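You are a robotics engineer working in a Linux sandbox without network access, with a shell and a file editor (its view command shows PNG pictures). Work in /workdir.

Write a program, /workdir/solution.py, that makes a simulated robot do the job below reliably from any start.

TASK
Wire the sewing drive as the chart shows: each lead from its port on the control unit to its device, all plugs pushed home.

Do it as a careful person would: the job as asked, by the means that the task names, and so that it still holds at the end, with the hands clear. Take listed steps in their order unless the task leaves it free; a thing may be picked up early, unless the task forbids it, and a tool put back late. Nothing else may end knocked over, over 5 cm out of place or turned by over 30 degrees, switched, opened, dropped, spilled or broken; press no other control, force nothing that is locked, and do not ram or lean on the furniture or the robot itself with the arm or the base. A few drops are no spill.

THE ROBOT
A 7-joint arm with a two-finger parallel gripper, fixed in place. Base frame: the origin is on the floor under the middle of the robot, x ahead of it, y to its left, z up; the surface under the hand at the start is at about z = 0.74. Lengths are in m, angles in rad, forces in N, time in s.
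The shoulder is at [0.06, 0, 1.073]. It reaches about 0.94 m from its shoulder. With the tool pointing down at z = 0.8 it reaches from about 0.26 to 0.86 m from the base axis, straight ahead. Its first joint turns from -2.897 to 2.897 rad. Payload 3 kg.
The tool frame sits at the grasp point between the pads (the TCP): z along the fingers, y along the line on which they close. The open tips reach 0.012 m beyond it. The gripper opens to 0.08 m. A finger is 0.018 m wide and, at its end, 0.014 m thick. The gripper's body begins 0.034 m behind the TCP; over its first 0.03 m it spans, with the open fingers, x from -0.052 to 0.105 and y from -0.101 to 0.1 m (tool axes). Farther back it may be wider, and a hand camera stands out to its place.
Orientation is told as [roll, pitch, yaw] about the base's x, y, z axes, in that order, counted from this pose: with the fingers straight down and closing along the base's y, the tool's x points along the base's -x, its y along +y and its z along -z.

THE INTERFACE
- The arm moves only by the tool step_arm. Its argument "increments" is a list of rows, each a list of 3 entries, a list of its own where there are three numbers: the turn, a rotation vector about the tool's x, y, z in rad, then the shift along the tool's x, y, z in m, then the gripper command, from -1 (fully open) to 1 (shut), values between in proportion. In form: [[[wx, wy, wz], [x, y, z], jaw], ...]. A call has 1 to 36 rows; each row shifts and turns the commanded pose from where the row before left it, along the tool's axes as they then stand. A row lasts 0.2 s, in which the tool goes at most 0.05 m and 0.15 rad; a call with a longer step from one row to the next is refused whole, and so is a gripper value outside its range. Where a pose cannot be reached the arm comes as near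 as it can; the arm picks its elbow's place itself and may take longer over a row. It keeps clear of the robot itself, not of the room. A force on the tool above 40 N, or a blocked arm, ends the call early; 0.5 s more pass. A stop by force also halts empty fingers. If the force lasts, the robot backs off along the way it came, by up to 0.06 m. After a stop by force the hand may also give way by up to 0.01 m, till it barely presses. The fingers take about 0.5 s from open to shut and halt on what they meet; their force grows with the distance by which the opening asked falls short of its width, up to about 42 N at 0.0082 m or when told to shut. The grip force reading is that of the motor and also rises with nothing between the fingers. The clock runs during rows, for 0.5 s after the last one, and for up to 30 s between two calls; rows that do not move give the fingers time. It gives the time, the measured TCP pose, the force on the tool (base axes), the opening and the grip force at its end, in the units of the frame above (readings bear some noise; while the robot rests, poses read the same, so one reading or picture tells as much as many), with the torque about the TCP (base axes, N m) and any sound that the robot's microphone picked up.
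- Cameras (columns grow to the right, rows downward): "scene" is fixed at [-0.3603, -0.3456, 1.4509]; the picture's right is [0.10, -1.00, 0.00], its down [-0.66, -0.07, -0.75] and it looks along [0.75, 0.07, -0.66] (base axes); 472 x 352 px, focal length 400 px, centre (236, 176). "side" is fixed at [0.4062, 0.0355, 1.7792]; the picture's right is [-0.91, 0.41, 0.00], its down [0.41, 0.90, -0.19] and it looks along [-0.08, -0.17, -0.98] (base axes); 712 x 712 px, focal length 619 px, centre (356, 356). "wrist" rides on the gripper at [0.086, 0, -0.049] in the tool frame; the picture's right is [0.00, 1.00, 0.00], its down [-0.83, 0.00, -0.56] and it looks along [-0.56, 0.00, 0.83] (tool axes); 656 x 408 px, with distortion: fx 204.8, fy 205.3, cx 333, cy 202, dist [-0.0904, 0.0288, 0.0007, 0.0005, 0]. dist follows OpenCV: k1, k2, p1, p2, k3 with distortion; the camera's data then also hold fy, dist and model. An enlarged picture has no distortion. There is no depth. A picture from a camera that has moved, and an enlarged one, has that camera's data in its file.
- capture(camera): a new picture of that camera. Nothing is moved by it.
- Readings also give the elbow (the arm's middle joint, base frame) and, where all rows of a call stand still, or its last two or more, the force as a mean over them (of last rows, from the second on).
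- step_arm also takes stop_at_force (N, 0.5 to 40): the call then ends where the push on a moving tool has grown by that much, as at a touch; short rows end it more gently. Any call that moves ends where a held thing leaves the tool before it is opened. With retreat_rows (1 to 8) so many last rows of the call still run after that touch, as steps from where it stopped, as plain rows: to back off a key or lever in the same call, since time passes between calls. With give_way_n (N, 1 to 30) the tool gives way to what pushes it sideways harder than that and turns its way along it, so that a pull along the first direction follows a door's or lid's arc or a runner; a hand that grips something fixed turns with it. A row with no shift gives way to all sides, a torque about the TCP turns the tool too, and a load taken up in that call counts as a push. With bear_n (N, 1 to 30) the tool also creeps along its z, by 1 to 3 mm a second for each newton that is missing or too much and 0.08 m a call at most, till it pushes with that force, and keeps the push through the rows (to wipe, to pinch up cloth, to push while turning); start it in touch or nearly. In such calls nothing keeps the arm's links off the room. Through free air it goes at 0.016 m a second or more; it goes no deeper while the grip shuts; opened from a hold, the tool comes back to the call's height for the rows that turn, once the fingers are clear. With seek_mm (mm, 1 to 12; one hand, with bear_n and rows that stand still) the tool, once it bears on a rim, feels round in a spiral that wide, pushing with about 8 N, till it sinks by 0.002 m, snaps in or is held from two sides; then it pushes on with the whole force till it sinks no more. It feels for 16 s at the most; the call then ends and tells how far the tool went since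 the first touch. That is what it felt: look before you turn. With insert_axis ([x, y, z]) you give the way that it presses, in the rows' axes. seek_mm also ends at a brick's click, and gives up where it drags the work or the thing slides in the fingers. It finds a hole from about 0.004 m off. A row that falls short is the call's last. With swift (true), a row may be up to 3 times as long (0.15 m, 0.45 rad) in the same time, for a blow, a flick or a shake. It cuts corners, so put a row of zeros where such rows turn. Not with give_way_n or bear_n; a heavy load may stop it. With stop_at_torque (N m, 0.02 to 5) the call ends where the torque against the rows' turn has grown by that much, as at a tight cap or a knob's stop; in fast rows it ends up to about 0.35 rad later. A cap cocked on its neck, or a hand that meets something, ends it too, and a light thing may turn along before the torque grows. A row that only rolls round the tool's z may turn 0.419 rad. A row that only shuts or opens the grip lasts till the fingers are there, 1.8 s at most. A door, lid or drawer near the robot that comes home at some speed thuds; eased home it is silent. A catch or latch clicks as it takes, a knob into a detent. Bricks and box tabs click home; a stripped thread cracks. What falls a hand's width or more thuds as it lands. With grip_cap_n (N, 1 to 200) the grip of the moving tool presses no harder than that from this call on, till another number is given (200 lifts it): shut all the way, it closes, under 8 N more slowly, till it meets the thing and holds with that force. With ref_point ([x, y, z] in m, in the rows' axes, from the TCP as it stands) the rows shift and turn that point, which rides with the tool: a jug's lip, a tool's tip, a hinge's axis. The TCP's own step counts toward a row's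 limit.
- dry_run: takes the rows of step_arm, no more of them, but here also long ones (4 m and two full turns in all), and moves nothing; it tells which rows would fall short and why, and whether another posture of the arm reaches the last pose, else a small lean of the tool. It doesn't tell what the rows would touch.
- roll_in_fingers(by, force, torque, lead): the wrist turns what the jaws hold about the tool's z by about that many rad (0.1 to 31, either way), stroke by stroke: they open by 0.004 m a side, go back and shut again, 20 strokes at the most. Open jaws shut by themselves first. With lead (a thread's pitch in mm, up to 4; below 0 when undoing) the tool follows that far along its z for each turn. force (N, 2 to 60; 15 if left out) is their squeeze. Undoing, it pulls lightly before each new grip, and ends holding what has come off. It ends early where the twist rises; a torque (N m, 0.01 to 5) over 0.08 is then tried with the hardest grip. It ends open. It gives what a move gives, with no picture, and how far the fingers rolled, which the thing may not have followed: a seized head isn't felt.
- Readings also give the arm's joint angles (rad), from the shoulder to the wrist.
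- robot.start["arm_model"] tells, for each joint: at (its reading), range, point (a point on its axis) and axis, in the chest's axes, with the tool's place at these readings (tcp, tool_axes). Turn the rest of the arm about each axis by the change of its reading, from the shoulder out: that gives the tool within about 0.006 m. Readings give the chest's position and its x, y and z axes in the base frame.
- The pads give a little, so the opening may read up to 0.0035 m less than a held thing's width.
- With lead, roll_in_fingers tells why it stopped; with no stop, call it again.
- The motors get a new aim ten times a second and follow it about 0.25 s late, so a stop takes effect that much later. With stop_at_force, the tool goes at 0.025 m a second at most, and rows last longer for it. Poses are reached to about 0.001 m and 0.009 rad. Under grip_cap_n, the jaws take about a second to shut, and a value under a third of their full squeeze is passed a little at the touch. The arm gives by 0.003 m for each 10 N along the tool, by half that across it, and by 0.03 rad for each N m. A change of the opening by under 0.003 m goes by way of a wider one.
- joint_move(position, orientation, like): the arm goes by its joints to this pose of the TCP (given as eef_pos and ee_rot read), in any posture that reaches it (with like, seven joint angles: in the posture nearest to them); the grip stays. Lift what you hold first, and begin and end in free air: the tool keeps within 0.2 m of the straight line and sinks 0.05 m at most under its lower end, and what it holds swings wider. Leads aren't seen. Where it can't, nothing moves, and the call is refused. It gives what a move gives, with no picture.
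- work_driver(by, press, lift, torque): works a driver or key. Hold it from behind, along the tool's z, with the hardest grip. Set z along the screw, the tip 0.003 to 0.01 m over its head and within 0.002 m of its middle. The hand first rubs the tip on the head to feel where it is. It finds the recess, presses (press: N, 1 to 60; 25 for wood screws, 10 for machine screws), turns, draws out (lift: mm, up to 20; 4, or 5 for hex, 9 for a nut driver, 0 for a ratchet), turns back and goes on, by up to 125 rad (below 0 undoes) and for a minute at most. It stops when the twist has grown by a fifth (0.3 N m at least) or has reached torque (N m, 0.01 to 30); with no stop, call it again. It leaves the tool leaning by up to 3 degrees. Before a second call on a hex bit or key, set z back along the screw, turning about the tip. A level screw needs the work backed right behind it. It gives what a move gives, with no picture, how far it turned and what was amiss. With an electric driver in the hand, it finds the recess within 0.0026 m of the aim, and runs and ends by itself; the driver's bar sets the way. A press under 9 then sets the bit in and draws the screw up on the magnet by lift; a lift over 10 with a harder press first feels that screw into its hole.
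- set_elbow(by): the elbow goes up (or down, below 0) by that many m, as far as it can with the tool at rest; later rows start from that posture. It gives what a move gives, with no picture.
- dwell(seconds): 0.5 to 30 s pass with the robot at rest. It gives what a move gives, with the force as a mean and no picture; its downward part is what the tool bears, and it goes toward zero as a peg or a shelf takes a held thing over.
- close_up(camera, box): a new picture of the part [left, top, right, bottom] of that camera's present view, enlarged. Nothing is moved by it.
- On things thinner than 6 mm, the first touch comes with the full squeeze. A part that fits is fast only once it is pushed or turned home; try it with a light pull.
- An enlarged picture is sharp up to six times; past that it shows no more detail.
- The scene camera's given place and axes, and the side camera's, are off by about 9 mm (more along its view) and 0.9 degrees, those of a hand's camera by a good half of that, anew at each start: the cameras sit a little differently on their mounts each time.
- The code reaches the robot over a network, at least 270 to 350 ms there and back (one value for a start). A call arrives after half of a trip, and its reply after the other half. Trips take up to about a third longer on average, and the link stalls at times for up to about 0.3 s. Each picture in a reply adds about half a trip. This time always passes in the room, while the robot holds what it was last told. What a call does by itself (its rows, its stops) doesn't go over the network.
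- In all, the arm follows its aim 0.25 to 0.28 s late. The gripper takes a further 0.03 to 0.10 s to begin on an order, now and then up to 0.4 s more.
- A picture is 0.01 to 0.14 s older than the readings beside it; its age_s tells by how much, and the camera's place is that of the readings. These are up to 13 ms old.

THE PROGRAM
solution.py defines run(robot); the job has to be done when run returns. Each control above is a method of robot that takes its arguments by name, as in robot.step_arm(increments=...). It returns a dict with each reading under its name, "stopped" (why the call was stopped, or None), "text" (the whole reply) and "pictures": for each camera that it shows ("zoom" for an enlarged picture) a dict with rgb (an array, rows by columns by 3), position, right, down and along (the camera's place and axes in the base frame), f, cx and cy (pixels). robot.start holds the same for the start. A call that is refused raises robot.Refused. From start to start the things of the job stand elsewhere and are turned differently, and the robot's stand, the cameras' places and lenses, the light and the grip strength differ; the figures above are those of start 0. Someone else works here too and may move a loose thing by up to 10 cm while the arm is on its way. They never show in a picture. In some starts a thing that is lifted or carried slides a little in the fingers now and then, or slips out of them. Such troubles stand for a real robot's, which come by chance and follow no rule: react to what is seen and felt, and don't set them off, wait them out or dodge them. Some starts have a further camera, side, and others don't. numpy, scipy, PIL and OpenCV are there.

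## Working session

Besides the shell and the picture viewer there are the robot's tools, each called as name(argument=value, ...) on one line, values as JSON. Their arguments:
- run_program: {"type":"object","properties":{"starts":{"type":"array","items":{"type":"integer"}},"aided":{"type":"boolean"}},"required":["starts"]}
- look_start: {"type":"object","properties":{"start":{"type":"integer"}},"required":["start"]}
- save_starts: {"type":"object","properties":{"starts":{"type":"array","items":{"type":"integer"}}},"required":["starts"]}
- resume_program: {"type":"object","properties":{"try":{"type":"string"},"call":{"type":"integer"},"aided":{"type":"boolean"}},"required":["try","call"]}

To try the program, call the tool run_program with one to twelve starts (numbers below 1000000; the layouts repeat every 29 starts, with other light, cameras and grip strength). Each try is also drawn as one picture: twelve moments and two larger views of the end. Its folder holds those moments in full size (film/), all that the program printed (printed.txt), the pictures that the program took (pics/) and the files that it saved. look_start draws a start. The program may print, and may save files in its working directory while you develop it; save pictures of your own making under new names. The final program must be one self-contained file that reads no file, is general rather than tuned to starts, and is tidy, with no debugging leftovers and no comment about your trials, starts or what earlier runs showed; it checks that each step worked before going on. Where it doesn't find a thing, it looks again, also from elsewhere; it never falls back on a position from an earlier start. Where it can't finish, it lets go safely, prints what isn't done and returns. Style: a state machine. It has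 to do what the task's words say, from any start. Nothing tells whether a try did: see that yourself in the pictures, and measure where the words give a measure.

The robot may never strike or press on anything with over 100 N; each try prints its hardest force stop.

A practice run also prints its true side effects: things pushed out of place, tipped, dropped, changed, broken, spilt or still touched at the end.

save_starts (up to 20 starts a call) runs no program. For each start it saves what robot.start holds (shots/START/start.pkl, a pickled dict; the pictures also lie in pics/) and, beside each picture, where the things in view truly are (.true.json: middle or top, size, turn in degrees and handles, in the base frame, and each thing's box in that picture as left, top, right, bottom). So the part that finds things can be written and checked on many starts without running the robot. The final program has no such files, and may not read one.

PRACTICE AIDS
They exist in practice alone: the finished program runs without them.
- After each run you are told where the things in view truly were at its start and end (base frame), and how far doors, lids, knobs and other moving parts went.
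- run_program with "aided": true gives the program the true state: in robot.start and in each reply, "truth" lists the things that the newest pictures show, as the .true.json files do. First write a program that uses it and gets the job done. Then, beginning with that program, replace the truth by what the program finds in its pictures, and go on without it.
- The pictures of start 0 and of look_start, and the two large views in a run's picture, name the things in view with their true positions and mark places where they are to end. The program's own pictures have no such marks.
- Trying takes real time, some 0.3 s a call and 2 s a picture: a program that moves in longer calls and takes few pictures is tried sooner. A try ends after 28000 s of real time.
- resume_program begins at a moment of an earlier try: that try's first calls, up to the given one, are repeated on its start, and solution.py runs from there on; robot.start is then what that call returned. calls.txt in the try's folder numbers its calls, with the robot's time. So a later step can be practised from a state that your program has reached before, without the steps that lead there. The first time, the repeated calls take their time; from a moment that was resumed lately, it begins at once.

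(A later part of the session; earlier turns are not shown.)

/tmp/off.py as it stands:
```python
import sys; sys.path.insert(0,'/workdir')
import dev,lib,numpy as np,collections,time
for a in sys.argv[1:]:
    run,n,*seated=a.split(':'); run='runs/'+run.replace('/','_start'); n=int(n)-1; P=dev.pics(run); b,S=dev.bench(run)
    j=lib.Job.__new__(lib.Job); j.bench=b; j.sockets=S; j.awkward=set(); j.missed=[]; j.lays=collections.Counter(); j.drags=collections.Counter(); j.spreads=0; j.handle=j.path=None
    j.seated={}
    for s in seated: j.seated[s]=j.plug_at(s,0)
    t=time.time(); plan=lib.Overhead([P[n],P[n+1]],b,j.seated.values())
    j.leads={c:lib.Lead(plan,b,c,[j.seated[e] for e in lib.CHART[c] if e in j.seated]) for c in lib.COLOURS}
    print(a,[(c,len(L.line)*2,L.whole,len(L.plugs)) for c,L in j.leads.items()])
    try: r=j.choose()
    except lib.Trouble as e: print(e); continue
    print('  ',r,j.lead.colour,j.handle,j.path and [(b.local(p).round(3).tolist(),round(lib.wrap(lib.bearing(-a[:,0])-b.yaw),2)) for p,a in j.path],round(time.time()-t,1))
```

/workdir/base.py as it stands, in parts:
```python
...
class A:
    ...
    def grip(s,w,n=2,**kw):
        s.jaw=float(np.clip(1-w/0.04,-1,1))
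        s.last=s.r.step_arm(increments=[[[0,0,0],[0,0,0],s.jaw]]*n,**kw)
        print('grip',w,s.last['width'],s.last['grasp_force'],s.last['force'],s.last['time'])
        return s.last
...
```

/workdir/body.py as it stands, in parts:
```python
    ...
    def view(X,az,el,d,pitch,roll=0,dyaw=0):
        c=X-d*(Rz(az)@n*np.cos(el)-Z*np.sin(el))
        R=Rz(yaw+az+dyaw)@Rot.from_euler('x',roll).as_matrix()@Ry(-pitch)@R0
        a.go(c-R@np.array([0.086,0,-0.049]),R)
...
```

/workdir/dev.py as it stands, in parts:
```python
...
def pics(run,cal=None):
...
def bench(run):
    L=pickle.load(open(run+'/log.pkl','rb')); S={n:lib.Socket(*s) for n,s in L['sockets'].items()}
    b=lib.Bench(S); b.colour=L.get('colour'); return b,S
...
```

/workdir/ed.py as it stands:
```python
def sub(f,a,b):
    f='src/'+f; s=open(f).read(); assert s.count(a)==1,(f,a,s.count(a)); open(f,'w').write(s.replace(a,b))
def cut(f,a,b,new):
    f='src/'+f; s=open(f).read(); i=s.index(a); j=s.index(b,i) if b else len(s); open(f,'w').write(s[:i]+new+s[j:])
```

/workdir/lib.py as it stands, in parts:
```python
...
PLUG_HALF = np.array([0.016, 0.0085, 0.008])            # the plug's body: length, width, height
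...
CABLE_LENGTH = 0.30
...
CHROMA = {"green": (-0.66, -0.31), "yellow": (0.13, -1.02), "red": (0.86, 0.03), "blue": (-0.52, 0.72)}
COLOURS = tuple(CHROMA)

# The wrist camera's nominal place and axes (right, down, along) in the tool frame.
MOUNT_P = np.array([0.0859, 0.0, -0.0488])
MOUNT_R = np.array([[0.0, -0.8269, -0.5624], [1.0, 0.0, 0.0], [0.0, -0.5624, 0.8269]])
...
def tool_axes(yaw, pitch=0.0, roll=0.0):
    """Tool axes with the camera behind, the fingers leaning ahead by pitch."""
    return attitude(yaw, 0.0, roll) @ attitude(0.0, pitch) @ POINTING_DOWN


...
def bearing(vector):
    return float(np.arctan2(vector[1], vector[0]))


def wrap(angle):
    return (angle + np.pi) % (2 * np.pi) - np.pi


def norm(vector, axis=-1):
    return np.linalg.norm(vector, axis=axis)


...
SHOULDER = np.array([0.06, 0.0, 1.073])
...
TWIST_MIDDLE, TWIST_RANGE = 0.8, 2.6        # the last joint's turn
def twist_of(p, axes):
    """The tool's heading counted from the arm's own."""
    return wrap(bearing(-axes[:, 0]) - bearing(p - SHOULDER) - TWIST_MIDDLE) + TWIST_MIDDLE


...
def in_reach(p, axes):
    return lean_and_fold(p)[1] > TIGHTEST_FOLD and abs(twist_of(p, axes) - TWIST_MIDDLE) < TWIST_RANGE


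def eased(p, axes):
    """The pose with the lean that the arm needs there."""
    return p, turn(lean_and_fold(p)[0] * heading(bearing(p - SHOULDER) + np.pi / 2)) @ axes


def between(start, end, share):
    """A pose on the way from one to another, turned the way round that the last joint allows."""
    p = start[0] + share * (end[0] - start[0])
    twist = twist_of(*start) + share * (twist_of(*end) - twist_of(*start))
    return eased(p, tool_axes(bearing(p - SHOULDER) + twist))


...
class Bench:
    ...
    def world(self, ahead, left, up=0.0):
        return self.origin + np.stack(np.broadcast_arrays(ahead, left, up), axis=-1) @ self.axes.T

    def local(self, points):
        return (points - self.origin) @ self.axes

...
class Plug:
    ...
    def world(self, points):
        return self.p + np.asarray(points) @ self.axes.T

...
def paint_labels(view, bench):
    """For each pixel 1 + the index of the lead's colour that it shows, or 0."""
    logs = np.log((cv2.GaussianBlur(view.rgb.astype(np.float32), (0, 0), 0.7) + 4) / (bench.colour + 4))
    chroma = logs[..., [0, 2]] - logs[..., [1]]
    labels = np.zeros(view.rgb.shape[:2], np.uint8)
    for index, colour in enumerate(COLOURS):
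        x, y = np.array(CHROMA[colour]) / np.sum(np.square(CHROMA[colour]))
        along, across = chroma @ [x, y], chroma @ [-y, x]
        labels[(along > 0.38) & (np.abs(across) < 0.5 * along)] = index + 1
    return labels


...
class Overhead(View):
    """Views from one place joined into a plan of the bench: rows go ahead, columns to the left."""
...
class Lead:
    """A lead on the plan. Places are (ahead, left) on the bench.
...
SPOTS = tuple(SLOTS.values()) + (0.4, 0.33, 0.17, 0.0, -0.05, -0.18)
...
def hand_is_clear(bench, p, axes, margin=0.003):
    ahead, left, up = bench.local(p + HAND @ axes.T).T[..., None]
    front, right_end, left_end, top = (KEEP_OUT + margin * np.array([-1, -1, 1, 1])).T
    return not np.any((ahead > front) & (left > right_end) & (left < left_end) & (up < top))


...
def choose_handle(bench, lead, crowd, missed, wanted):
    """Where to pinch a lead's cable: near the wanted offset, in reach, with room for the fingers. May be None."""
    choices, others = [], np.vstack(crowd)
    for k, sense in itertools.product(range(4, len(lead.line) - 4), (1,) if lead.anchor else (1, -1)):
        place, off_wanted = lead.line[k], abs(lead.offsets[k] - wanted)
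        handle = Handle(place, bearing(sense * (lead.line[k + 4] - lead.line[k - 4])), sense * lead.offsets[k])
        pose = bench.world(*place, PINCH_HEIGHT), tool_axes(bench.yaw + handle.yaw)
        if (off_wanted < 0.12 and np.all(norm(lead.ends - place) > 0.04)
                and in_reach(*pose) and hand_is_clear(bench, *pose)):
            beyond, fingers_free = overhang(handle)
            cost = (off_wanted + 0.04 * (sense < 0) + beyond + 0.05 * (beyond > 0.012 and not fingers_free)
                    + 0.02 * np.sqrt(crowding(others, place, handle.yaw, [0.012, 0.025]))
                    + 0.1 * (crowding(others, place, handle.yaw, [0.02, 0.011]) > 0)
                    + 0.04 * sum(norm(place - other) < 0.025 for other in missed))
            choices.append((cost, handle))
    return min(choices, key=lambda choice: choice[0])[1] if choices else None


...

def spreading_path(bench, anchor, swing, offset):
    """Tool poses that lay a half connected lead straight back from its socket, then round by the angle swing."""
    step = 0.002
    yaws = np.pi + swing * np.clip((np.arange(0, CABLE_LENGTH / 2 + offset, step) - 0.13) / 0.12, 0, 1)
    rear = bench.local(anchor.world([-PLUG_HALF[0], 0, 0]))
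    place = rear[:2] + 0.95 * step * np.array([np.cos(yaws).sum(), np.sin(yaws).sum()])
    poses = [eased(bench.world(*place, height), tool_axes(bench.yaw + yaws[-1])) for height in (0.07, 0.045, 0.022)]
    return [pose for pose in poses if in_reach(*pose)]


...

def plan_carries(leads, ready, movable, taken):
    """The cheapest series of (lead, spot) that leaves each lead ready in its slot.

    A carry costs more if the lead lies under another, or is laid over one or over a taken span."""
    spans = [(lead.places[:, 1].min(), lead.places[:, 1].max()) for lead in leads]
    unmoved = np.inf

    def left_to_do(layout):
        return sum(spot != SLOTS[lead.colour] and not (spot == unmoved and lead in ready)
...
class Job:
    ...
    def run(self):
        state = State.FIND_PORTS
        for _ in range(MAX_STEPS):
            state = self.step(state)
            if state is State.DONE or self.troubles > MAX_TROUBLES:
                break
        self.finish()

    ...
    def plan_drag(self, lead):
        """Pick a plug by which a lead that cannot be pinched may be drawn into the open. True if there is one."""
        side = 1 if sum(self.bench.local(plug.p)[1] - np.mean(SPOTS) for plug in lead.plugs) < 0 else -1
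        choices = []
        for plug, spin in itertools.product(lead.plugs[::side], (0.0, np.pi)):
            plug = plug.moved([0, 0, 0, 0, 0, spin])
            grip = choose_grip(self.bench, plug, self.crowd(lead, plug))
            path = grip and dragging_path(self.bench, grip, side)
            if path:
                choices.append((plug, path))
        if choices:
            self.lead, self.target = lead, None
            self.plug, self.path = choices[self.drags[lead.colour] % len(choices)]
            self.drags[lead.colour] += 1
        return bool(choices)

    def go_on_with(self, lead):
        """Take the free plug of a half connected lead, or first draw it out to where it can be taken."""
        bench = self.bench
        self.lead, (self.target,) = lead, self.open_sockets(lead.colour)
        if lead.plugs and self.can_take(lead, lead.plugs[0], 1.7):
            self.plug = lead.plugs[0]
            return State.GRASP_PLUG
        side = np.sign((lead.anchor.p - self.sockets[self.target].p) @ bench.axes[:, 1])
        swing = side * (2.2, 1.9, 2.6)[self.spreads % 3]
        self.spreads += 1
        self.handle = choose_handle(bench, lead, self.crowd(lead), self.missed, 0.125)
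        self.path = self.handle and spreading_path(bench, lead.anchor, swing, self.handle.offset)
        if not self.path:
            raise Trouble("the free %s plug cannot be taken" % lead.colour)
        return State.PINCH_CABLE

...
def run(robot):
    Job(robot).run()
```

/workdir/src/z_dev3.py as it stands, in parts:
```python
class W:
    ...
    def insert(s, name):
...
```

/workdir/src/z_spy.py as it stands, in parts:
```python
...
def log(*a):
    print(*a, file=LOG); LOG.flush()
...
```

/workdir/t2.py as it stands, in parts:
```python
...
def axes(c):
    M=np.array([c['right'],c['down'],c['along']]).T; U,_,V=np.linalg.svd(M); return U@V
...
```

```bash
cd /workdir; cat > /tmp/reg.py <<'EOF'
import sys,glob; sys.path.insert(0,'/workdir')
import os; os.environ['OMP_NUM_THREADS']='1'; os.environ['OPENBLAS_NUM_THREADS']='1'
import dev,lib,numpy as np,cv2
cv2.setNumThreads(1)
from lib import *
from multiprocessing import Pool
def f(run):
    try: P=dev.pics(run); b,S=dev.bench(run)
    except Exception: return [],[]
    pairs=[n for n in sorted(P) if n+1 in P and b.local(P[n].p)[2]>0.35][:8:2]; E=[];bad=[]
    for n in pairs:
        o=Overhead([P[n],P[n+1]],b,[]); T=(P[n].truth or [])+(P[n+1].truth or [])
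        for c in COLOURS:
            L=Lead(o,b,c,[]); ts=[np.array(t['centre']) for t in T if t['name']==c+' plug']
            if len(L.plugs)!=2 or not L.whole: bad.append((run[5:],n,c,len(L.plugs),len(L.line)*2))
            E+=[(COLOURS.index(c),min(norm((p.p-t)[:2]) for t in ts)) for p in L.plugs if ts]
    return E,bad
R=Pool(8).map(f,sorted(sum([glob.glob('runs/%s*'%a) for a in sys.argv[1:]],[])))
E=np.array(sum([r[0] for r in R],[]))
for i,c in enumerate(COLOURS): print(c,(E[:,0]==i).sum(),(np.percentile(E[E[:,0]==i,1],[50,95,100])*1e3).round(1))
print(sum([r[1] for r in R],[]))
EOF
python3 /tmp/reg.py 018 019 020; cat > /tmp/e6.py <<'EOF'
from ed import *
sub('a_geometry.py','''COLOURS = tuple(CHROMA)
''','''COLOURS = tuple(CHROMA)
# The share of that colour which a pixel has to show: in ordinary light, and where glare washes it out.
PALEST = {"green": (0.38, 0.27), "yellow": (0.38, 0.15), "red": (0.38, 0.28), "blue": (0.38, 0.38)}
''')
cut('d_plugs.py','    logs = np.log((cv2.GaussianBlur(view','    return labels','''    rgb = cv2.GaussianBlur(view.rgb.astype(np.float32), (0, 0), 0.7)
    logs = np.log((rgb + 4) / (bench.colour + 4))
    chroma = logs[..., [0, 2]] - logs[..., [1]]
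    labels = np.zeros(rgb.shape[:2], np.uint8)
    for index, colour in enumerate(COLOURS, 1):
        x, y = np.array(CHROMA[colour]) / np.sum(np.square(CHROMA[colour]))
        along, across = chroma @ [x, y], chroma @ [-y, x]
        needed = np.interp(rgb.max(2), (195, 230), PALEST[colour])
        labels[(along > needed) & (np.abs(across) < 0.45 * along + 0.04)] = index
''')
sub('b_arm.py','''def between(start''','''def turned_towards(p, axes, yaw):
    """A pose at p, turned from these axes towards yaw the short way, as far as the last joint allows."""
    twist = twist_of(p, axes) + wrap(yaw - bearing(-axes[:, 0])) - TWIST_MIDDLE
    limit = TWIST_RANGE - 0.1
    return eased(p, tool_axes(bearing(p - SHOULDER) + TWIST_MIDDLE + np.clip(twist, -limit, limit)))


def between(start''')
cut('f_plans.py','def spreading_path','def plan_carries','''def spreading_path(bench, anchor, handle, swing):
    """Tool poses that lay a half connected lead straight back from its socket, then round by the angle swing."""
    step = 0.002
    yaws = np.pi + swing * np.clip((np.arange(0, CABLE_LENGTH / 2 + handle.offset, step) - 0.13) / 0.12, 0, 1)
    rear = bench.local(anchor.world([-PLUG_HALF[0], 0, 0]))
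    place = rear[:2] + 0.95 * step * np.array([np.cos(yaws).sum(), np.sin(yaws).sum()])
    poses = [turned_towards(bench.world(*place, height), tool_axes(bench.yaw + handle.yaw), bench.yaw + yaws[-1])
             for height in (0.07, 0.045, 0.025)]
    return [pose for pose in poses if in_reach(*pose)]


def dragging_path(bench, grip, side, yaw):
    """Tool poses that draw a lead straight along the bench by one plug, turning to yaw; or None."""
    ahead, left, _ = bench.local(grip.p)
    goal = np.clip(left + side * (CABLE_LENGTH + 0.06), min(SPOTS), max(SPOTS))
    poses = [eased(bench.world(ahead, left, 0.1), tool_axes(bearing(-grip.axes[:, 0])))]
    for across, height in ((left + 0.3 * (goal - left), 0.1), (goal, 0.06), (goal, 0.025)):
        poses.append(turned_towards(bench.world(-0.17, across, height), poses[-1][1], yaw))
    return poses if all(in_reach(*pose) and hand_is_clear(bench, *pose) for pose in poses) else None


''')
sub('f_plans.py','''        if (off_wanted < 0.12 and''','''        if (off_wanted < (0.12 if lead.whole or lead.anchor else 0.06) and''')
sub('g_job.py','spreading_path(bench, lead.anchor, swing, self.handle.offset)','spreading_path(bench, lead.anchor, self.handle, swing)')
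sub('g_job.py','dragging_path(self.bench, grip, side)','dragging_path(self.bench, grip, side, self.bench.yaw + side * np.pi / 2 + spin)')
EOF
python3 /tmp/e6.py; sh mk.sh z_dev5.py z_fault.py; python3 /tmp/reg.py 018 019 020; python3 /tmp/off.py 020/0:39 020/8:93 020/18:250 020/21:155 020/15:91 020/27:363:motor:C:lamp:B:lift:D:treadle
```

```text
green 248 [1.2 2.6 7.5]
yellow 241 [  1.7   2.9 220.6]
red 241 [ 1.2  3.  73.7]
blue 247 [1.8 2.7 6.2]
[('018_start10', 114, 'green', 2, 154), ('018_start13', 82, 'red', 2, 146), ('018_start14', 19, 'blue', 2, 238), ('018_start14', 113, 'red', 2, 146), ('018_start17', 84, 'green', 2, 154), ('018_start21', 69, 'red', 1, 0), ('018_start21', 88, 'yellow', 0, 304), ('018_start21', 88, 'red', 2, 98), ('019_start2', 57, 'red', 2, 142), ('019_start2', 95, 'red', 2, 156), ('019_start22', 94, 'blue', 2, 144), ('019_start22', 130, 'green', 2, 144), ('019_start22', 130, 'blue', 2, 142), ('019_start23', 19, 'yellow', 1, 296), ('019_start25', 96, 'red', 2, 152), ('019_start25', 137, 'red', 2, 148), ('019_start26', 56, 'green', 2, 154), ('019_start4', 136, 'red', 2, 146), ('019_start9', 94, 'red', 2, 156), ('019_start9', 132, 'red', 2, 106), ('020_start0', 44, 'red', 2, 88), ('020_start0', 56, 'red', 2, 88), ('020_start0', 68, 'red', 2, 88), ('020_start15', 90, 'red', 2, 144), ('020_start21', 56, 'red', 0, 0), ('020_start21', 62, 'red', 0, 0), ('020_start21', 86, 'red', 0, 0), ('020_start28', 40, 'yellow', 2, 0), ('020_start28', 40, 'blue', 1, 328), ('020_start28', 62, 'yellow', 0, 0), ('020_start28', 62, 'red', 2, 146), ('020_start28', 68, 'yellow', 0, 0), ('020_start6', 55, 'green', 2, 140), ('020_start6', 129, 'red', 2, 152), ('020_start8', 92, 'red', 2, 144), ('020_start8', 104, 'red', 2, 158)]
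Still running in the background as job /tmp/bash_jobs.1000/27ecdd49f5da (pid 5784).
```

```bash
cd /workdir; cat /tmp/bash_jobs.1000/27ecdd49f5da/rc; tail -50 /tmp/bash_jobs.1000/27ecdd49f5da/stdout; tail /tmp/bash_jobs.1000/27ecdd49f5da/stderr; wc -l src/*; cat mk.sh
```

```text
green 248 [1.2 2.6 7.5]
yellow 241 [  1.7   2.9 220.6]
red 241 [ 1.2  3.  73.7]
blue 247 [1.8 2.7 6.2]
[('018_start10', 114, 'green', 2, 154), ('018_start13', 82, 'red', 2, 146), ('018_start14', 19, 'blue', 2, 238), ('018_start14', 113, 'red', 2, 146), ('018_start17', 84, 'green', 2, 154), ('018_start21', 69, 'red', 1, 0), ('018_start21', 88, 'yellow', 0, 304), ('018_start21', 88, 'red', 2, 98), ('019_start2', 57, 'red', 2, 142), ('019_start2', 95, 'red', 2, 156), ('019_start22', 94, 'blue', 2, 144), ('019_start22', 130, 'green', 2, 144), ('019_start22', 130, 'blue', 2, 142), ('019_start23', 19, 'yellow', 1, 296), ('019_start25', 96, 'red', 2, 152), ('019_start25', 137, 'red', 2, 148), ('019_start26', 56, 'green', 2, 154), ('019_start4', 136, 'red', 2, 146), ('019_start9', 94, 'red', 2, 156), ('019_start9', 132, 'red', 2, 106), ('020_start0', 44, 'red', 2, 88), ('020_start0', 56, 'red', 2, 88), ('020_start0', 68, 'red', 2, 88), ('020_start15', 90, 'red', 2, 144), ('020_start21', 56, 'red', 0, 0), ('020_start21', 62, 'red', 0, 0), ('020_start21', 86, 'red', 0, 0), ('020_start28', 40, 'yellow', 2, 0), ('020_start28', 40, 'blue', 1, 328), ('020_start28', 62, 'yellow', 0, 0), ('020_start28', 62, 'red', 2, 146), ('020_start28', 68, 'yellow', 0, 0), ('020_start6', 55, 'green', 2, 140), ('020_start6', 129, 'red', 2, 152), ('020_start8', 92, 'red', 2, 144), ('020_start8', 104, 'red', 2, 158)]
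   143 src/a_geometry.py
   184 src/b_arm.py
   138 src/c_sockets.py
   138 src/d_plugs.py
   162 src/e_leads.py
   163 src/f_plans.py
   487 src/g_job.py
    54 src/z_dev1.py
   125 src/z_dev2.py
   179 src/z_dev3.py
    11 src/z_dev4.py
    35 src/z_dev5.py
    15 src/z_dev6.py
    20 src/z_fault.py
   101 src/z_prims.py
     7 src/z_res.py
    29 src/z_spy.py
    21 src/z_x1.py
  2012 total
cat src/[a-y]_*.py > lib.py
if [ -n "$1" ]; then (cat lib.py src/z_spy.py; for f in "$@"; do cat src/$f; done) > solution.py; else cp lib.py solution.py; ficat: /tmp/bash_jobs.1000/27ecdd49f5da/rc: No such file or directory
```

```bash
cd /workdir; ps aux | grep python | head; cat src/a_geometry.py src/b_arm.py
```

```text
import collections
import enum
import heapq
import itertools

import cv2
import numpy as np
from scipy import ndimage, sparse
from scipy.optimize import least_squares
from scipy.sparse.csgraph import dijkstra
from scipy.spatial import cKDTree
from scipy.spatial.transform import Rotation, Slerp

# ---------------------------------------------------------------- the job

# The wiring chart: colour of the lead -> (port on the control unit, device).
CHART = {"green": ("A", "treadle"), "yellow": ("B", "lamp"),
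         "red": ("C", "motor"), "blue": ("D", "lift")}
PORTS = ("A", "B", "C", "D")
ROW = ("treadle", "motor") + PORTS + ("lamp", "lift")   # sockets from left to right

# Sizes of the parts (m).
NOMINAL_TABLE_Z = 0.74
SOCKET_HEIGHT = 0.036
PORT_PITCH = 0.044
PLATE_HALF = np.array([0.012, 0.010])
PLUG_HALF = np.array([0.016, 0.0085, 0.008])            # the plug's body: length, width, height
PLUG_ROUNDING = 0.002
CONE_LENGTH = 0.010
TIP_LENGTH = {"green": 0.013, "red": 0.013, "yellow": 0.010, "blue": 0.010}
CABLE_LENGTH = 0.30
CABLE_RADIUS = 0.002

# How far a plug may be from where it is expected: along, across, up (m), then roll, pitch, yaw (rad).
LYING = np.array([0.01, 0.01, 0.0005, 0.02, 0.02, 0.3])
HELD = np.array([0.006, 0.001, 0.0012, 0.01, 0.06, 0.01])
SEATED = np.array([0.005, 0.001, 0.001, 0.05, 0.05, 0.05])

# The leads' colours as (log red/green, log blue/green), relative to the bench top.
CHROMA = {"green": (-0.66, -0.31), "yellow": (0.13, -1.02), "red": (0.86, 0.03), "blue": (-0.52, 0.72)}
COLOURS = tuple(CHROMA)
# The share of that colour which a pixel has to show: in ordinary light, and where glare washes it out.
PALEST = {"green": (0.38, 0.27), "yellow": (0.38, 0.15), "red": (0.38, 0.28), "blue": (0.38, 0.38)}

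# The wrist camera's nominal place and axes (right, down, along) in the tool frame.
MOUNT_P = np.array([0.0859, 0.0, -0.0488])
MOUNT_R = np.array([[0.0, -0.8269, -0.5624], [1.0, 0.0, 0.0], [0.0, -0.5624, 0.8269]])

UP = np.array([0.0, 0.0, 1.0])
POINTING_DOWN = np.diag([-1.0, 1.0, -1.0])


class Trouble(Exception):
    """A step did not work."""


# ---------------------------------------------------------------- geometry

def turn(vector):
    return Rotation.from_rotvec(vector).as_matrix()


def turn_vector(matrix):
    return Rotation.from_matrix(matrix).as_rotvec()


def attitude(yaw, pitch=0.0, roll=0.0):
    """Axes (ahead, left, up) of a thing heading along yaw, its nose raised by pitch."""
    return Rotation.from_euler("ZYX", [yaw, -pitch, roll]).as_matrix()


def tool_axes(yaw, pitch=0.0, roll=0.0):
    """Tool axes with the camera behind, the fingers leaning ahead by pitch."""
    return attitude(yaw, 0.0, roll) @ attitude(0.0, pitch) @ POINTING_DOWN


def heading(yaw):
    return np.array([np.cos(yaw), np.sin(yaw), 0.0])


def bearing(vector):
    return float(np.arctan2(vector[1], vector[0]))


def wrap(angle):
    return (angle + np.pi) % (2 * np.pi) - np.pi


def norm(vector, axis=-1):
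    return np.linalg.norm(vector, axis=axis)


class View:
    """A picture without distortion, with the camera's pose corrected by the calibration."""

    def __init__(self, picture, correction=np.zeros(6)):
        self.rgb = np.asarray(picture["rgb"])
        self.f = float(picture["f"])
        self.centre = np.array([picture["cx"], picture["cy"]]) - 0.5
        self.given_p = np.array(picture["position"], float)
        given = np.array([picture["right"], picture["down"], picture["along"]], float).T
        self.given_axes = Rotation.from_matrix(given).as_matrix()
        self.correct(correction)

    def correct(self, correction):
        self.p = self.given_p + self.given_axes @ correction[:3]
        self.axes = self.given_axes @ turn(correction[3:6])

    def tool_pose(self):
        axes = self.given_axes @ MOUNT_R.T
        return self.given_p - axes @ MOUNT_P, axes

    def project(self, points):
        local = (points - self.p) @ self.axes
        return local[..., :2] / np.maximum(local[..., 2:], 1e-4) * self.f + self.centre

    def rays(self, pixels):
        flat = (np.asarray(pixels, float) - self.centre) / self.f
        return flat @ self.axes[:, :2].T + self.axes[:, 2]

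    def on_level(self, pixels, z):
        rays = self.rays(pixels)
        return self.p + rays * ((z - self.p[2]) / np.minimum(rays[..., 2:], -1e-3))

    def shows(self, pixels, margin=0):
        size = np.array(self.rgb.shape[1::-1])
        return np.all((pixels >= margin) & (pixels <= size - 1 - margin), axis=-1)


def sample(image, pixels):
    """Bilinear samples of an image at a two-dimensional array of pixels."""
    pixels = pixels.astype(np.float32)
    return cv2.remap(image, pixels[..., 0], pixels[..., 1], cv2.INTER_LINEAR,
                     borderMode=cv2.BORDER_REPLICATE)


def peak(profile):
    """Place of a profile's maximum, finer than its samples."""
    k = int(np.clip(np.argmax(profile), 1, len(profile) - 2))
    before, top, after = profile[k - 1:k + 2]
    curve = before - 2 * top + after
    return k + (np.clip(0.5 * (before - after) / curve, -1, 1) if curve < 0 else 0.0)


# ---------------------------------------------------------------- the arm

SHOULDER = np.array([0.06, 0.0, 1.073])
WRIST = np.array([0.088, 0.21])             # the wrist lies this far behind and above the TCP
TIGHTEST_FOLD, EASY_FOLD = 0.222, 0.265     # from the shoulder to the wrist
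TWIST_MIDDLE, TWIST_RANGE = 0.8, 2.6        # the last joint's turn


def twist_of(p, axes):
    """The tool's heading counted from the arm's own."""
    return wrap(bearing(-axes[:, 0]) - bearing(p - SHOULDER) - TWIST_MIDDLE) + TWIST_MIDDLE


def lean_and_fold(p):
    """Near the robot the wrist leans outward to unfold the arm; at the bench top it stays upright."""
    leans = np.linspace(0, np.clip(40 * (p[2] - NOMINAL_TABLE_Z - 0.0175), 0.0, 0.3), 16)
    cos, sin = np.cos(leans), np.sin(leans)
    folds = np.hypot(norm((p - SHOULDER)[:2]) + WRIST @ [-cos, sin], p[2] - SHOULDER[2] + WRIST @ [sin, cos])
    best = np.argmax(np.minimum(folds, EASY_FOLD))
    return leans[best], folds[best]


def in_reach(p, axes):
    return lean_and_fold(p)[1] > TIGHTEST_FOLD and abs(twist_of(p, axes) - TWIST_MIDDLE) < TWIST_RANGE


def eased(p, axes):
    """The pose with the lean that the arm needs there."""
    return p, turn(lean_and_fold(p)[0] * heading(bearing(p - SHOULDER) + np.pi / 2)) @ axes


def turned_towards(p, axes, yaw):
    """A pose at p, turned from these axes towards yaw the short way, as far as the last joint allows."""
    twist = twist_of(p, axes) + wrap(yaw - bearing(-axes[:, 0])) - TWIST_MIDDLE
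    limit = TWIST_RANGE - 0.1
    return eased(p, tool_axes(bearing(p - SHOULDER) + TWIST_MIDDLE + np.clip(twist, -limit, limit)))


def between(start, end, share):
    """A pose on the way from one to another, turned the way round that the last joint allows."""
    p = start[0] + share * (end[0] - start[0])
    twist = twist_of(*start) + share * (twist_of(*end) - twist_of(*start))
    return eased(p, tool_axes(bearing(p - SHOULDER) + twist))


class Arm:
    """Cartesian moves, the gripper and the wrist camera."""

    def __init__(self, robot):
        self.robot = robot
        self.jaw = -1.0
        self.correction = np.zeros(6)
        self.lens = robot.start["pictures"]["wrist"]
        self._read(robot.start)

    def _read(self, reply):
        self.p = np.array(reply["eef_pos"], float)
        self.axes = Rotation.from_euler("xyz", reply["ee_rot"]).as_matrix() @ POINTING_DOWN
        self.joints = np.array(reply["joint angles"], float)
        self.force = np.array(reply["force"], float)
        self.width = float(reply["width"])
        text = reply.get("text", "")
        self.halted = bool(reply.get("stopped")) or "stopped in row" in text or "out of reach" in text

    def _rows(self, poses, step, turn_step):
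        """Rows for step_arm that slow down at the end."""
        rows, p, axes = [], self.p, self.axes
        for next_p, next_axes in poses:
            spin = turn_vector(axes.T @ next_axes)
            count = max(1, int(np.ceil(max(norm(next_p - p) / step, norm(spin) / turn_step))))
            for _ in range(count):
                rows.append([(spin / count).tolist(), (axes.T @ (next_p - p) / count).tolist(), self.jaw])
                axes = axes @ turn(spin / count)
            p = next_p
        spin, shift, _ = rows.pop()
        shares = (0.55, 0.3, 0.15) if norm(shift) > 0.003 else (1.0,)
        return rows + [[np.multiply(spin, share).tolist(), np.multiply(shift, share).tolist(), self.jaw]
                       for share in shares]

    def attempt(self, poses, step=0.04, turn_step=0.12, **options):
        """Go through (position, axes) poses on straight lines. True if the last one was reached."""
        rows = self._rows(poses, step, turn_step)
        for first in range(0, len(rows), 36):
            self._read(self.robot.step_arm(increments=rows[first:first + 36], **options))
            if self.halted:
                return False
        p, axes = poses[-1]
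        return norm(self.p - p) < 0.008 and norm(turn_vector(self.axes.T @ axes)) < 0.05

    def follow(self, poses, **options):
        if not self.attempt(poses, **options):
            raise Trouble("a move was cut short")

    def go(self, p, axes=None, **options):
        self.follow([(p, self.axes if axes is None else axes)], **options)

    def lower(self, p, axes, tolerance):
        """Come down to a pose in ever shorter moves, since each may miss its aim a little."""
        for _ in range(6):
            above = self.p[2] - p[2]
            if above < tolerance or not self.attempt([(p + (above > 0.002) * above / 4 * UP, axes)],
                                                     step=0.002, stop_at_force=3):
                break
        if self.p[2] - p[2] > 0.0025:
            raise Trouble("something lies under the fingers")

    def rise(self, height):
        return self.attempt([eased(self.p + height * UP, tool_axes(bearing(-self.axes[:, 0])))], step=0.025)

    def glide(self, poses, step=0.03):
        """Follow the poses with speed changes spread over a second, so that a hanging lead barely swings."""
        places = np.array([self.p] + [p for p, _ in poses])
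        turns = Rotation.from_matrix([self.axes] + [axes for _, axes in poses])
        lengths = np.maximum(norm(np.diff(places, axis=0)) / step, (turns[:-1].inv() * turns[1:]).magnitude() / 0.12)
        marks = np.r_[0.0, np.cumsum(lengths + 1e-6)]
        times = np.pad(np.linspace(0, marks[-1], int(marks[-1]) + 2), (3, 4), mode="edge")
        places = np.column_stack([np.interp(times, marks, values) for values in places.T])
        turns = Slerp(marks, turns)(times)
        self.follow([(places[k:k + 5].mean(0), turns[k:k + 5].mean().as_matrix()) for k in range(len(times) - 4)],
                    step=0.049, turn_step=0.149)

    def travel(self, p, axes):
        """Glide through free air in legs, since the elbow drifts sideways and has to be brought back up."""
        start = self.p, self.axes
        legs = 1 + int(abs(wrap(bearing(p - SHOULDER) - bearing(self.p - SHOULDER))) / 0.8)
        for leg in range(legs):
            self.raise_elbow()
            self.glide([between(start, (p, axes), (leg + share) / legs) for share in (0.5, 1.0)])
        self.raise_elbow()

    def raise_elbow(self):
        if abs(self.joints[2]) > 0.35:
            self.take_posture(self.p, self.axes)

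    def feel(self, direction):
        """Bear on along a direction and feel round for a hole."""
        self._read(self.robot.step_arm(increments=[[[0, 0, 0], [0, 0, 0], self.jaw]] * 10, bear_n=12, seek_mm=3,
                                       insert_axis=(direction @ self.axes).tolist()))

    def take_posture(self, p, axes):
        """Joint move, in free air, to the posture with the elbow up."""
        angles = Rotation.from_matrix(axes @ POINTING_DOWN).as_euler("xyz")
        like = [bearing(p - SHOULDER), -0.3, 0.0, 2.5, 0.0, 0.95, -twist_of(p, axes)]
        self._read(self.robot.joint_move(position=p.tolist(), orientation=angles.tolist(), like=like))
        if self.halted or norm(self.p - p) > 0.01:
            raise Trouble("a move was cut short")

    def plan_opening(self, width):
        """The fingers go to this opening during the next move."""
        self.jaw = float(np.clip(1.0 - width / 0.04, -1.0, 1.0))

    def set_opening(self, width, **options):
        self.plan_opening(width)
        self._read(self.robot.step_arm(increments=[[[0, 0, 0], [0, 0, 0], self.jaw]] * 2, **options))

    def release(self, height):
        """Open a little, and once the fingers are above what they held, fully while rising on."""
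        self.set_opening(max(0.024, self.width))
        self.rise(0.03)
        self.plan_opening(0.08)
        self.rise(height - 0.03)

    def aim_camera(self, place, axes):
        self.go(place - axes @ MOUNT_P, axes)

    def look(self, points):
        """An enlarged wrist picture that frames these points."""
        camera_axes = self.axes @ MOUNT_R
        camera_p = self.p + self.axes @ MOUNT_P + camera_axes @ self.correction[:3]
        local = (np.reshape(points, (-1, 3)) - camera_p) @ camera_axes @ turn(self.correction[3:])
        flat = local[:, :2] / np.maximum(local[:, 2:], 0.01)
        r2 = np.minimum(np.sum(flat ** 2, axis=1, keepdims=True), 4.0)
        k1, k2 = self.lens["dist"][:2]
        pixels = flat * (1 + k1 * r2 + k2 * r2 ** 2) * self.lens["f"] + [self.lens["cx"], self.lens["cy"]]
        size = np.array(self.lens["rgb"].shape[1::-1], float)
        pixels = np.clip(pixels, 0, size)
        half = size / 2 * np.clip(np.max(np.ptp(pixels, axis=0) / size), 1 / 6, 1.0)
        middle = np.clip((pixels.min(0) + pixels.max(0)) / 2, half, size - half)
        box = np.r_[middle - half, middle + half].round().astype(int).tolist()
        view = View(self.robot.close_up(camera="wrist", box=box)["pictures"]["zoom"], self.correction)
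        self.p, self.axes = view.tool_pose()
        return view
```

```bash
cd /workdir; cat src/c_sockets.py src/d_plugs.py
```

```text
# ---------------------------------------------------------------- seeing the sockets

class Socket:
    """The middle of a socket's plate and the heading along which a plug goes in."""

    def __init__(self, p, yaw):
        self.p, self.yaw = np.array(p, float), float(yaw)

    def on_face(self, across, up):
        left = heading(self.yaw + np.pi / 2)
        return self.p + np.asarray(across)[..., None] * left + np.asarray(up)[..., None] * UP

    def corners(self, scale=1.0):
        signs = np.array([[-1, -1], [1, -1], [1, 1], [-1, 1]])
        return self.on_face(*(signs * PLATE_HALF * scale).T)


def find_plates(view, z):
    """Places, at height z, of light four-sided plates with a dark hole in the middle."""
    grey = cv2.GaussianBlur(view.rgb.astype(np.float32).mean(2), (0, 0), 0.6)
    places = []
    for level in np.geomspace(20, 245, 30):
        contours, tree = cv2.findContours((grey > level).astype(np.uint8), cv2.RETR_CCOMP,
                                          cv2.CHAIN_APPROX_NONE)
        for hole, links in zip(contours, [] if tree is None else tree[0]):
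            if links[3] < 0:
                continue
            rim = contours[links[3]]
            outer, inner = cv2.moments(rim), cv2.moments(hole)
            area = outer["m00"]
            if area < 50 or not 0.03 < inner["m00"] / area < 0.45:
                continue
            middle = np.array([outer["m10"], outer["m01"]]) / area
            hole_middle = np.array([inner["m10"], inner["m01"]]) / inner["m00"]
            if (norm(middle - hole_middle) > 0.09 * np.sqrt(area)
                    or area < 0.88 * cv2.contourArea(cv2.convexHull(rim))):
                continue
            place = view.on_level(middle, z)
            ray = view.rays(middle)
            depth = (place - view.p) @ view.axes[:, 2]
            size = np.sqrt(area / norm(ray[:2])) * depth / view.f
            if 0.0145 < size < 0.026 and all(norm(place - other) > 0.01 for other in places):
                places.append(place)
    return places


def find_ports(plates):
    """The control unit's ports among plates: four in a line, evenly spaced."""
    plates = np.reshape(plates, (-1, 3))
    for left, right in itertools.permutations(plates, 2):
        yaw = bearing(left - right) - np.pi / 2
        ports = np.linspace(left, right, len(PORTS))
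        if (abs(norm(left - right) / (3 * PORT_PITCH) - 1) < 0.18 and heading(yaw) @ left > 0
                and norm(plates[:, None] - ports).min(0).max() < 0.005):
            return {name: Socket(p, yaw) for name, p in zip(PORTS, ports)}
    return None


def measure_plate(view, socket, reach):
    """Pixels of a plate's corners, sought within reach of where they are expected, or None."""
    cell = 1e-4
    half = (PLATE_HALF / cell).round().astype(int)
    margin = 15
    extent = half + margin + int(reach / cell)
    across, up = np.meshgrid(*(np.arange(-e, e + 1) * cell for e in extent))
    grey = view.rgb.astype(np.float32).mean(2)
    patch = np.log(sample(grey, view.project(socket.on_face(across, up))) + 10)
    pattern = np.zeros(2 * (half[::-1] + margin) + 1, np.float32)
    pattern[margin:-margin, margin:-margin] = 1
    x, y = half + margin
    pattern[y - 35:y + 36, x - 40:x + 41] = 0
    _, match, _, corner = cv2.minMaxLoc(cv2.matchTemplate(patch, pattern, cv2.TM_CCOEFF_NORMED))
    if match < 0.5:
        return None
    middle = np.array(corner) + half + margin
    patch = cv2.GaussianBlur(np.exp(patch), (0, 0), 2)
    lines = {}
    for axis, side in itertools.product((0, 1), (-1, 1)):
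        slope = -side * np.gradient(patch, axis=1 - axis)
        slope = slope if axis == 0 else slope.T
        places = middle[1 - axis] + np.arange(-half[1 - axis] + 25, half[1 - axis] - 24, 5)
        first = middle[axis] + side * half[axis] - margin
        edge = np.array([first + peak(slope[k, first:first + 2 * margin + 1]) for k in places])
        line = np.polyfit(places, edge, 1)
        if np.std(edge - np.polyval(line, places)) > 1.2:
            return None
        lines[axis, side] = line
    found = []
    for sx, sy in ((-1, -1), (1, -1), (1, 1), (-1, 1)):
        (a, b), (c, d) = lines[0, sx], lines[1, sy]
        x = (a * d + b) / (1 - a * c)
        found.append([x, c * x + d])
    pixels = view.project(socket.on_face(*((np.array(found) - extent) * cell).T))
    return pixels if view.shows(pixels, 2).all() else None


def adjust(sightings, sockets, correction, scale=1.0):
    """Fit the camera's correction and the sockets to (view, socket name, corner pixels) triples.

    With a scale of 0 the pixels stand for the plates' middles.
    Returns the correction, the sockets and each sighting's misfit in pixels."""
    devices = [name for name in sockets if name not in PORTS]
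    unit = np.mean([sockets[name].p for name in PORTS], axis=0)
    guess = np.r_[correction, unit, sockets["A"].yaw,
                  np.ravel([np.r_[sockets[name].p[:2], sockets[name].yaw] for name in devices])]
    spread = np.r_[[0.01] * 3, [0.02] * 3, [0.03, 0.03, 0.03, 0.2], [0.03, 0.03, 0.2] * len(devices)]

    def unpack(x):
        control = Socket(x[6:9], x[9])
        found = {name: Socket(control.on_face((1.5 - k) * PORT_PITCH, 0.0), x[9])
                 for k, name in enumerate(PORTS)}
        for name, (px, py, yaw) in zip(devices, x[10:].reshape(-1, 3)):
            found[name] = Socket([px, py, x[8]], yaw)
        return found

    def misfit(x):
        corners = {name: socket.corners(scale) for name, socket in unpack(x).items()}
        for view in {view for view, _, _ in sightings}:
            view.correct(x[:6])
        errors = [(view.project(corners[name]) - pixels).ravel() for view, name, pixels in sightings]
        return np.concatenate(errors + [0.3 * (x - guess) / spread])

    x = least_squares(misfit, guess, x_scale=spread, loss="soft_l1", f_scale=0.7).x
    errors = misfit(x)[:8 * len(sightings)].reshape(-1, 8)
    return x[:6], unpack(x), np.sqrt(np.mean(errors ** 2, axis=1))


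def guess_direction(picture):
    """Bearing of the green and blue things that a fixed camera shows within the arm's reach."""
    view = View(picture)
    logs = np.log(cv2.GaussianBlur(view.rgb, (0, 0), 0.8).astype(np.float32) + 8)
    r, g, b = np.moveaxis(logs - np.median(logs - logs.mean(2, keepdims=True), axis=(0, 1)), 2, 0)
    rows, columns = np.nonzero((g - np.maximum(r, b) > 0.25) | ((b - r > 0.7) & (b - g > 0.3)))
    places = view.on_level(np.c_[columns, rows], NOMINAL_TABLE_Z)
    places = places[norm(places[:, :2]) < 0.7]
    return bearing(np.median(places, axis=0)) if len(places) > 10 else 0.0


# ---------------------------------------------------------------- seeing the plugs

class Bench:
    """Frame on the bench top, under the middle of the ports: (ahead, left, up)."""

    def __init__(self, sockets):
        self.yaw = bearing(sockets[ROW[0]].p - sockets[ROW[-1]].p) - np.pi / 2
        self.axes = attitude(self.yaw)
        self.origin = np.mean([sockets[name].p for name in PORTS], axis=0) - SOCKET_HEIGHT * UP
        self.z = self.origin[2]
        self.colour = None

    def world(self, ahead, left, up=0.0):
        return self.origin + np.stack(np.broadcast_arrays(ahead, left, up), axis=-1) @ self.axes.T

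    def local(self, points):
        return (points - self.origin) @ self.axes

    def learn_colour(self, view):
        ahead, left = np.meshgrid(np.linspace(-0.2, -0.04, 40), np.linspace(-0.2, 0.2, 80))
        pixels = view.project(self.world(ahead, left))
        self.colour = np.median(sample(view.rgb, pixels)[view.shows(pixels)], axis=0)


class Plug:
    """The middle of a plug's body and its axes (towards the tip, left, up)."""

    def __init__(self, colour, p, axes):
        self.colour, self.p, self.axes = colour, np.array(p, float), axes

    @property
    def yaw(self):
        return bearing(self.axes[:, 0])

    def world(self, points):
        return self.p + np.asarray(points) @ self.axes.T

    def box(self, margin=0.0):
        return self.world(np.array(list(itertools.product((-1, 1), repeat=3))) * (PLUG_HALF + margin))

    def footprint(self):
        """Points along both sides of the body and at the ends of the cone and the tip."""
        length, width, _ = PLUG_HALF
        return self.world([(along, across, 0) for along in np.linspace(-length, length, 5) for across in (-width, width)]
                          + [(-length - CONE_LENGTH, 0, 0), (length + TIP_LENGTH[self.colour], 0, 0)])

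    def moved(self, change):
        return Plug(self.colour, self.world(change[:3]), self.axes @ turn(change[3:]))


def paint_labels(view, bench):
    """For each pixel 1 + the index of the lead's colour that it shows, or 0."""
    rgb = cv2.GaussianBlur(view.rgb.astype(np.float32), (0, 0), 0.7)
    logs = np.log((rgb + 4) / (bench.colour + 4))
    chroma = logs[..., [0, 2]] - logs[..., [1]]
    labels = np.zeros(rgb.shape[:2], np.uint8)
    for index, colour in enumerate(COLOURS, 1):
        x, y = np.array(CHROMA[colour]) / np.sum(np.square(CHROMA[colour]))
        along, across = chroma @ [x, y], chroma @ [-y, x]
        needed = np.interp(rgb.max(2), (195, 230), PALEST[colour])
        labels[(along > needed) & (np.abs(across) < 0.45 * along + 0.04)] = index
    return labels


def outline(plug, eye):
    """Points on the outline of a plug's rounded body as seen from eye, with their normals (plug frame)."""
    eye = (eye - plug.p) @ plug.axes
    core = PLUG_HALF - PLUG_ROUNDING
    points, normals = [], []
    for axis in range(3):
        others = [k for k in range(3) if k != axis]
        for signs in itertools.product((-1, 1), repeat=2):
            offset = eye[others] - core[others] * signs
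            opening = np.arccos(min(1.0, PLUG_ROUNDING / norm(offset)))
            for angle in (bearing(offset) - opening, bearing(offset) + opening):
                normal = np.zeros(3)
                normal[others] = heading(angle)[:2]
                if np.any(normal[others] * signs < 0):
                    continue
                for along in np.linspace(-core[axis], core[axis], int(core[axis] / 0.0005)):
                    point = PLUG_ROUNDING * normal
                    point[others] += core[others] * signs
                    point[axis] = along
                    points.append(point)
                    normals.append(normal)
    return np.array(points), np.array(normals)


def fit_plug(view, bench, guess, spread, reach, usable=None):
    """Fit a plug's outline to the picture.

    spread is how far (m, rad, plug frame) the plug may be from the guess, reach how far (m) edges
    are sought, and usable picks the outline points to trust. Returns the plug and the share of
    the outline that was met."""
    labels = paint_labels(view, bench)
    own = (labels == COLOURS.index(guess.colour) + 1).astype(np.float32)
    tint = np.exp([CHROMA[guess.colour][0], 0.0, CHROMA[guess.colour][1]])
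    strength = (view.rgb / bench.colour @ (tint - tint.mean())).astype(np.float32)
    strength = cv2.GaussianBlur(strength, (0, 0), 0.7)
    change, plug, met = np.zeros(6), guess, 0.0
    for shrink in (1.0, 1.0, 0.5, 0.3, 0.2):
        points, normals = outline(plug, view.p)
        if usable is not None:
            keep = usable(plug.world(points))
            points, normals = points[keep], normals[keep]
        if len(points) < 8:
            return guess, 0.0
        scale = view.f / max((plug.p - view.p) @ view.axes[:, 2], 0.02)
        pixels = view.project(plug.world(points))
        outward = normals @ plug.axes.T @ view.axes[:, :2]
        outward /= norm(outward)[:, None]
        span = max(2, int(0.001 * scale)) * 2
        count = int(max(reach * shrink * scale, 2.5) * 2) + span
        steps = np.arange(-count, count + 1) / 2
        lines = pixels[:, None] + steps[:, None] * outward[:, None]
        total = np.cumsum(sample(own, lines), axis=1)
        drop = (2 * total[:, span:-span] - total[:, :-2 * span] - total[:, 2 * span:]) / span
        best = np.argmax(drop - 0.2 * np.abs(steps[span:-span]) / steps[-1], axis=1)
        seen = (drop[np.arange(len(best)), best] > 0.6) & view.shows(pixels, 2)
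        if seen.sum() < 8:
            return guess, 0.0
        slope = -np.gradient(sample(strength, lines), axis=1)
        offsets = np.array([steps[k] + peak(row[k:k + 2 * span + 1]) / 2 for row, k in zip(slope, best)])
        edges = pixels + offsets[:, None] * outward
        noise = np.hypot(0.6, 0.0001 * scale)

        def misfit(x):
            gaps = view.project(guess.moved(x).world(points[seen])) - edges[seen]
            return np.sum(gaps * outward[seen], axis=1)

        tolerance = max(noise, 0.3 * reach * shrink ** 2 * scale)
        change = least_squares(
            lambda x: np.r_[np.arcsinh(misfit(x) / tolerance) * tolerance / noise / 3, x / spread],
            change, x_scale=spread, max_nfev=15).x
        plug = guess.moved(change)
        met = np.sum(np.abs(misfit(change)) < 2.5 * noise) / len(points)
    return plug, met
```

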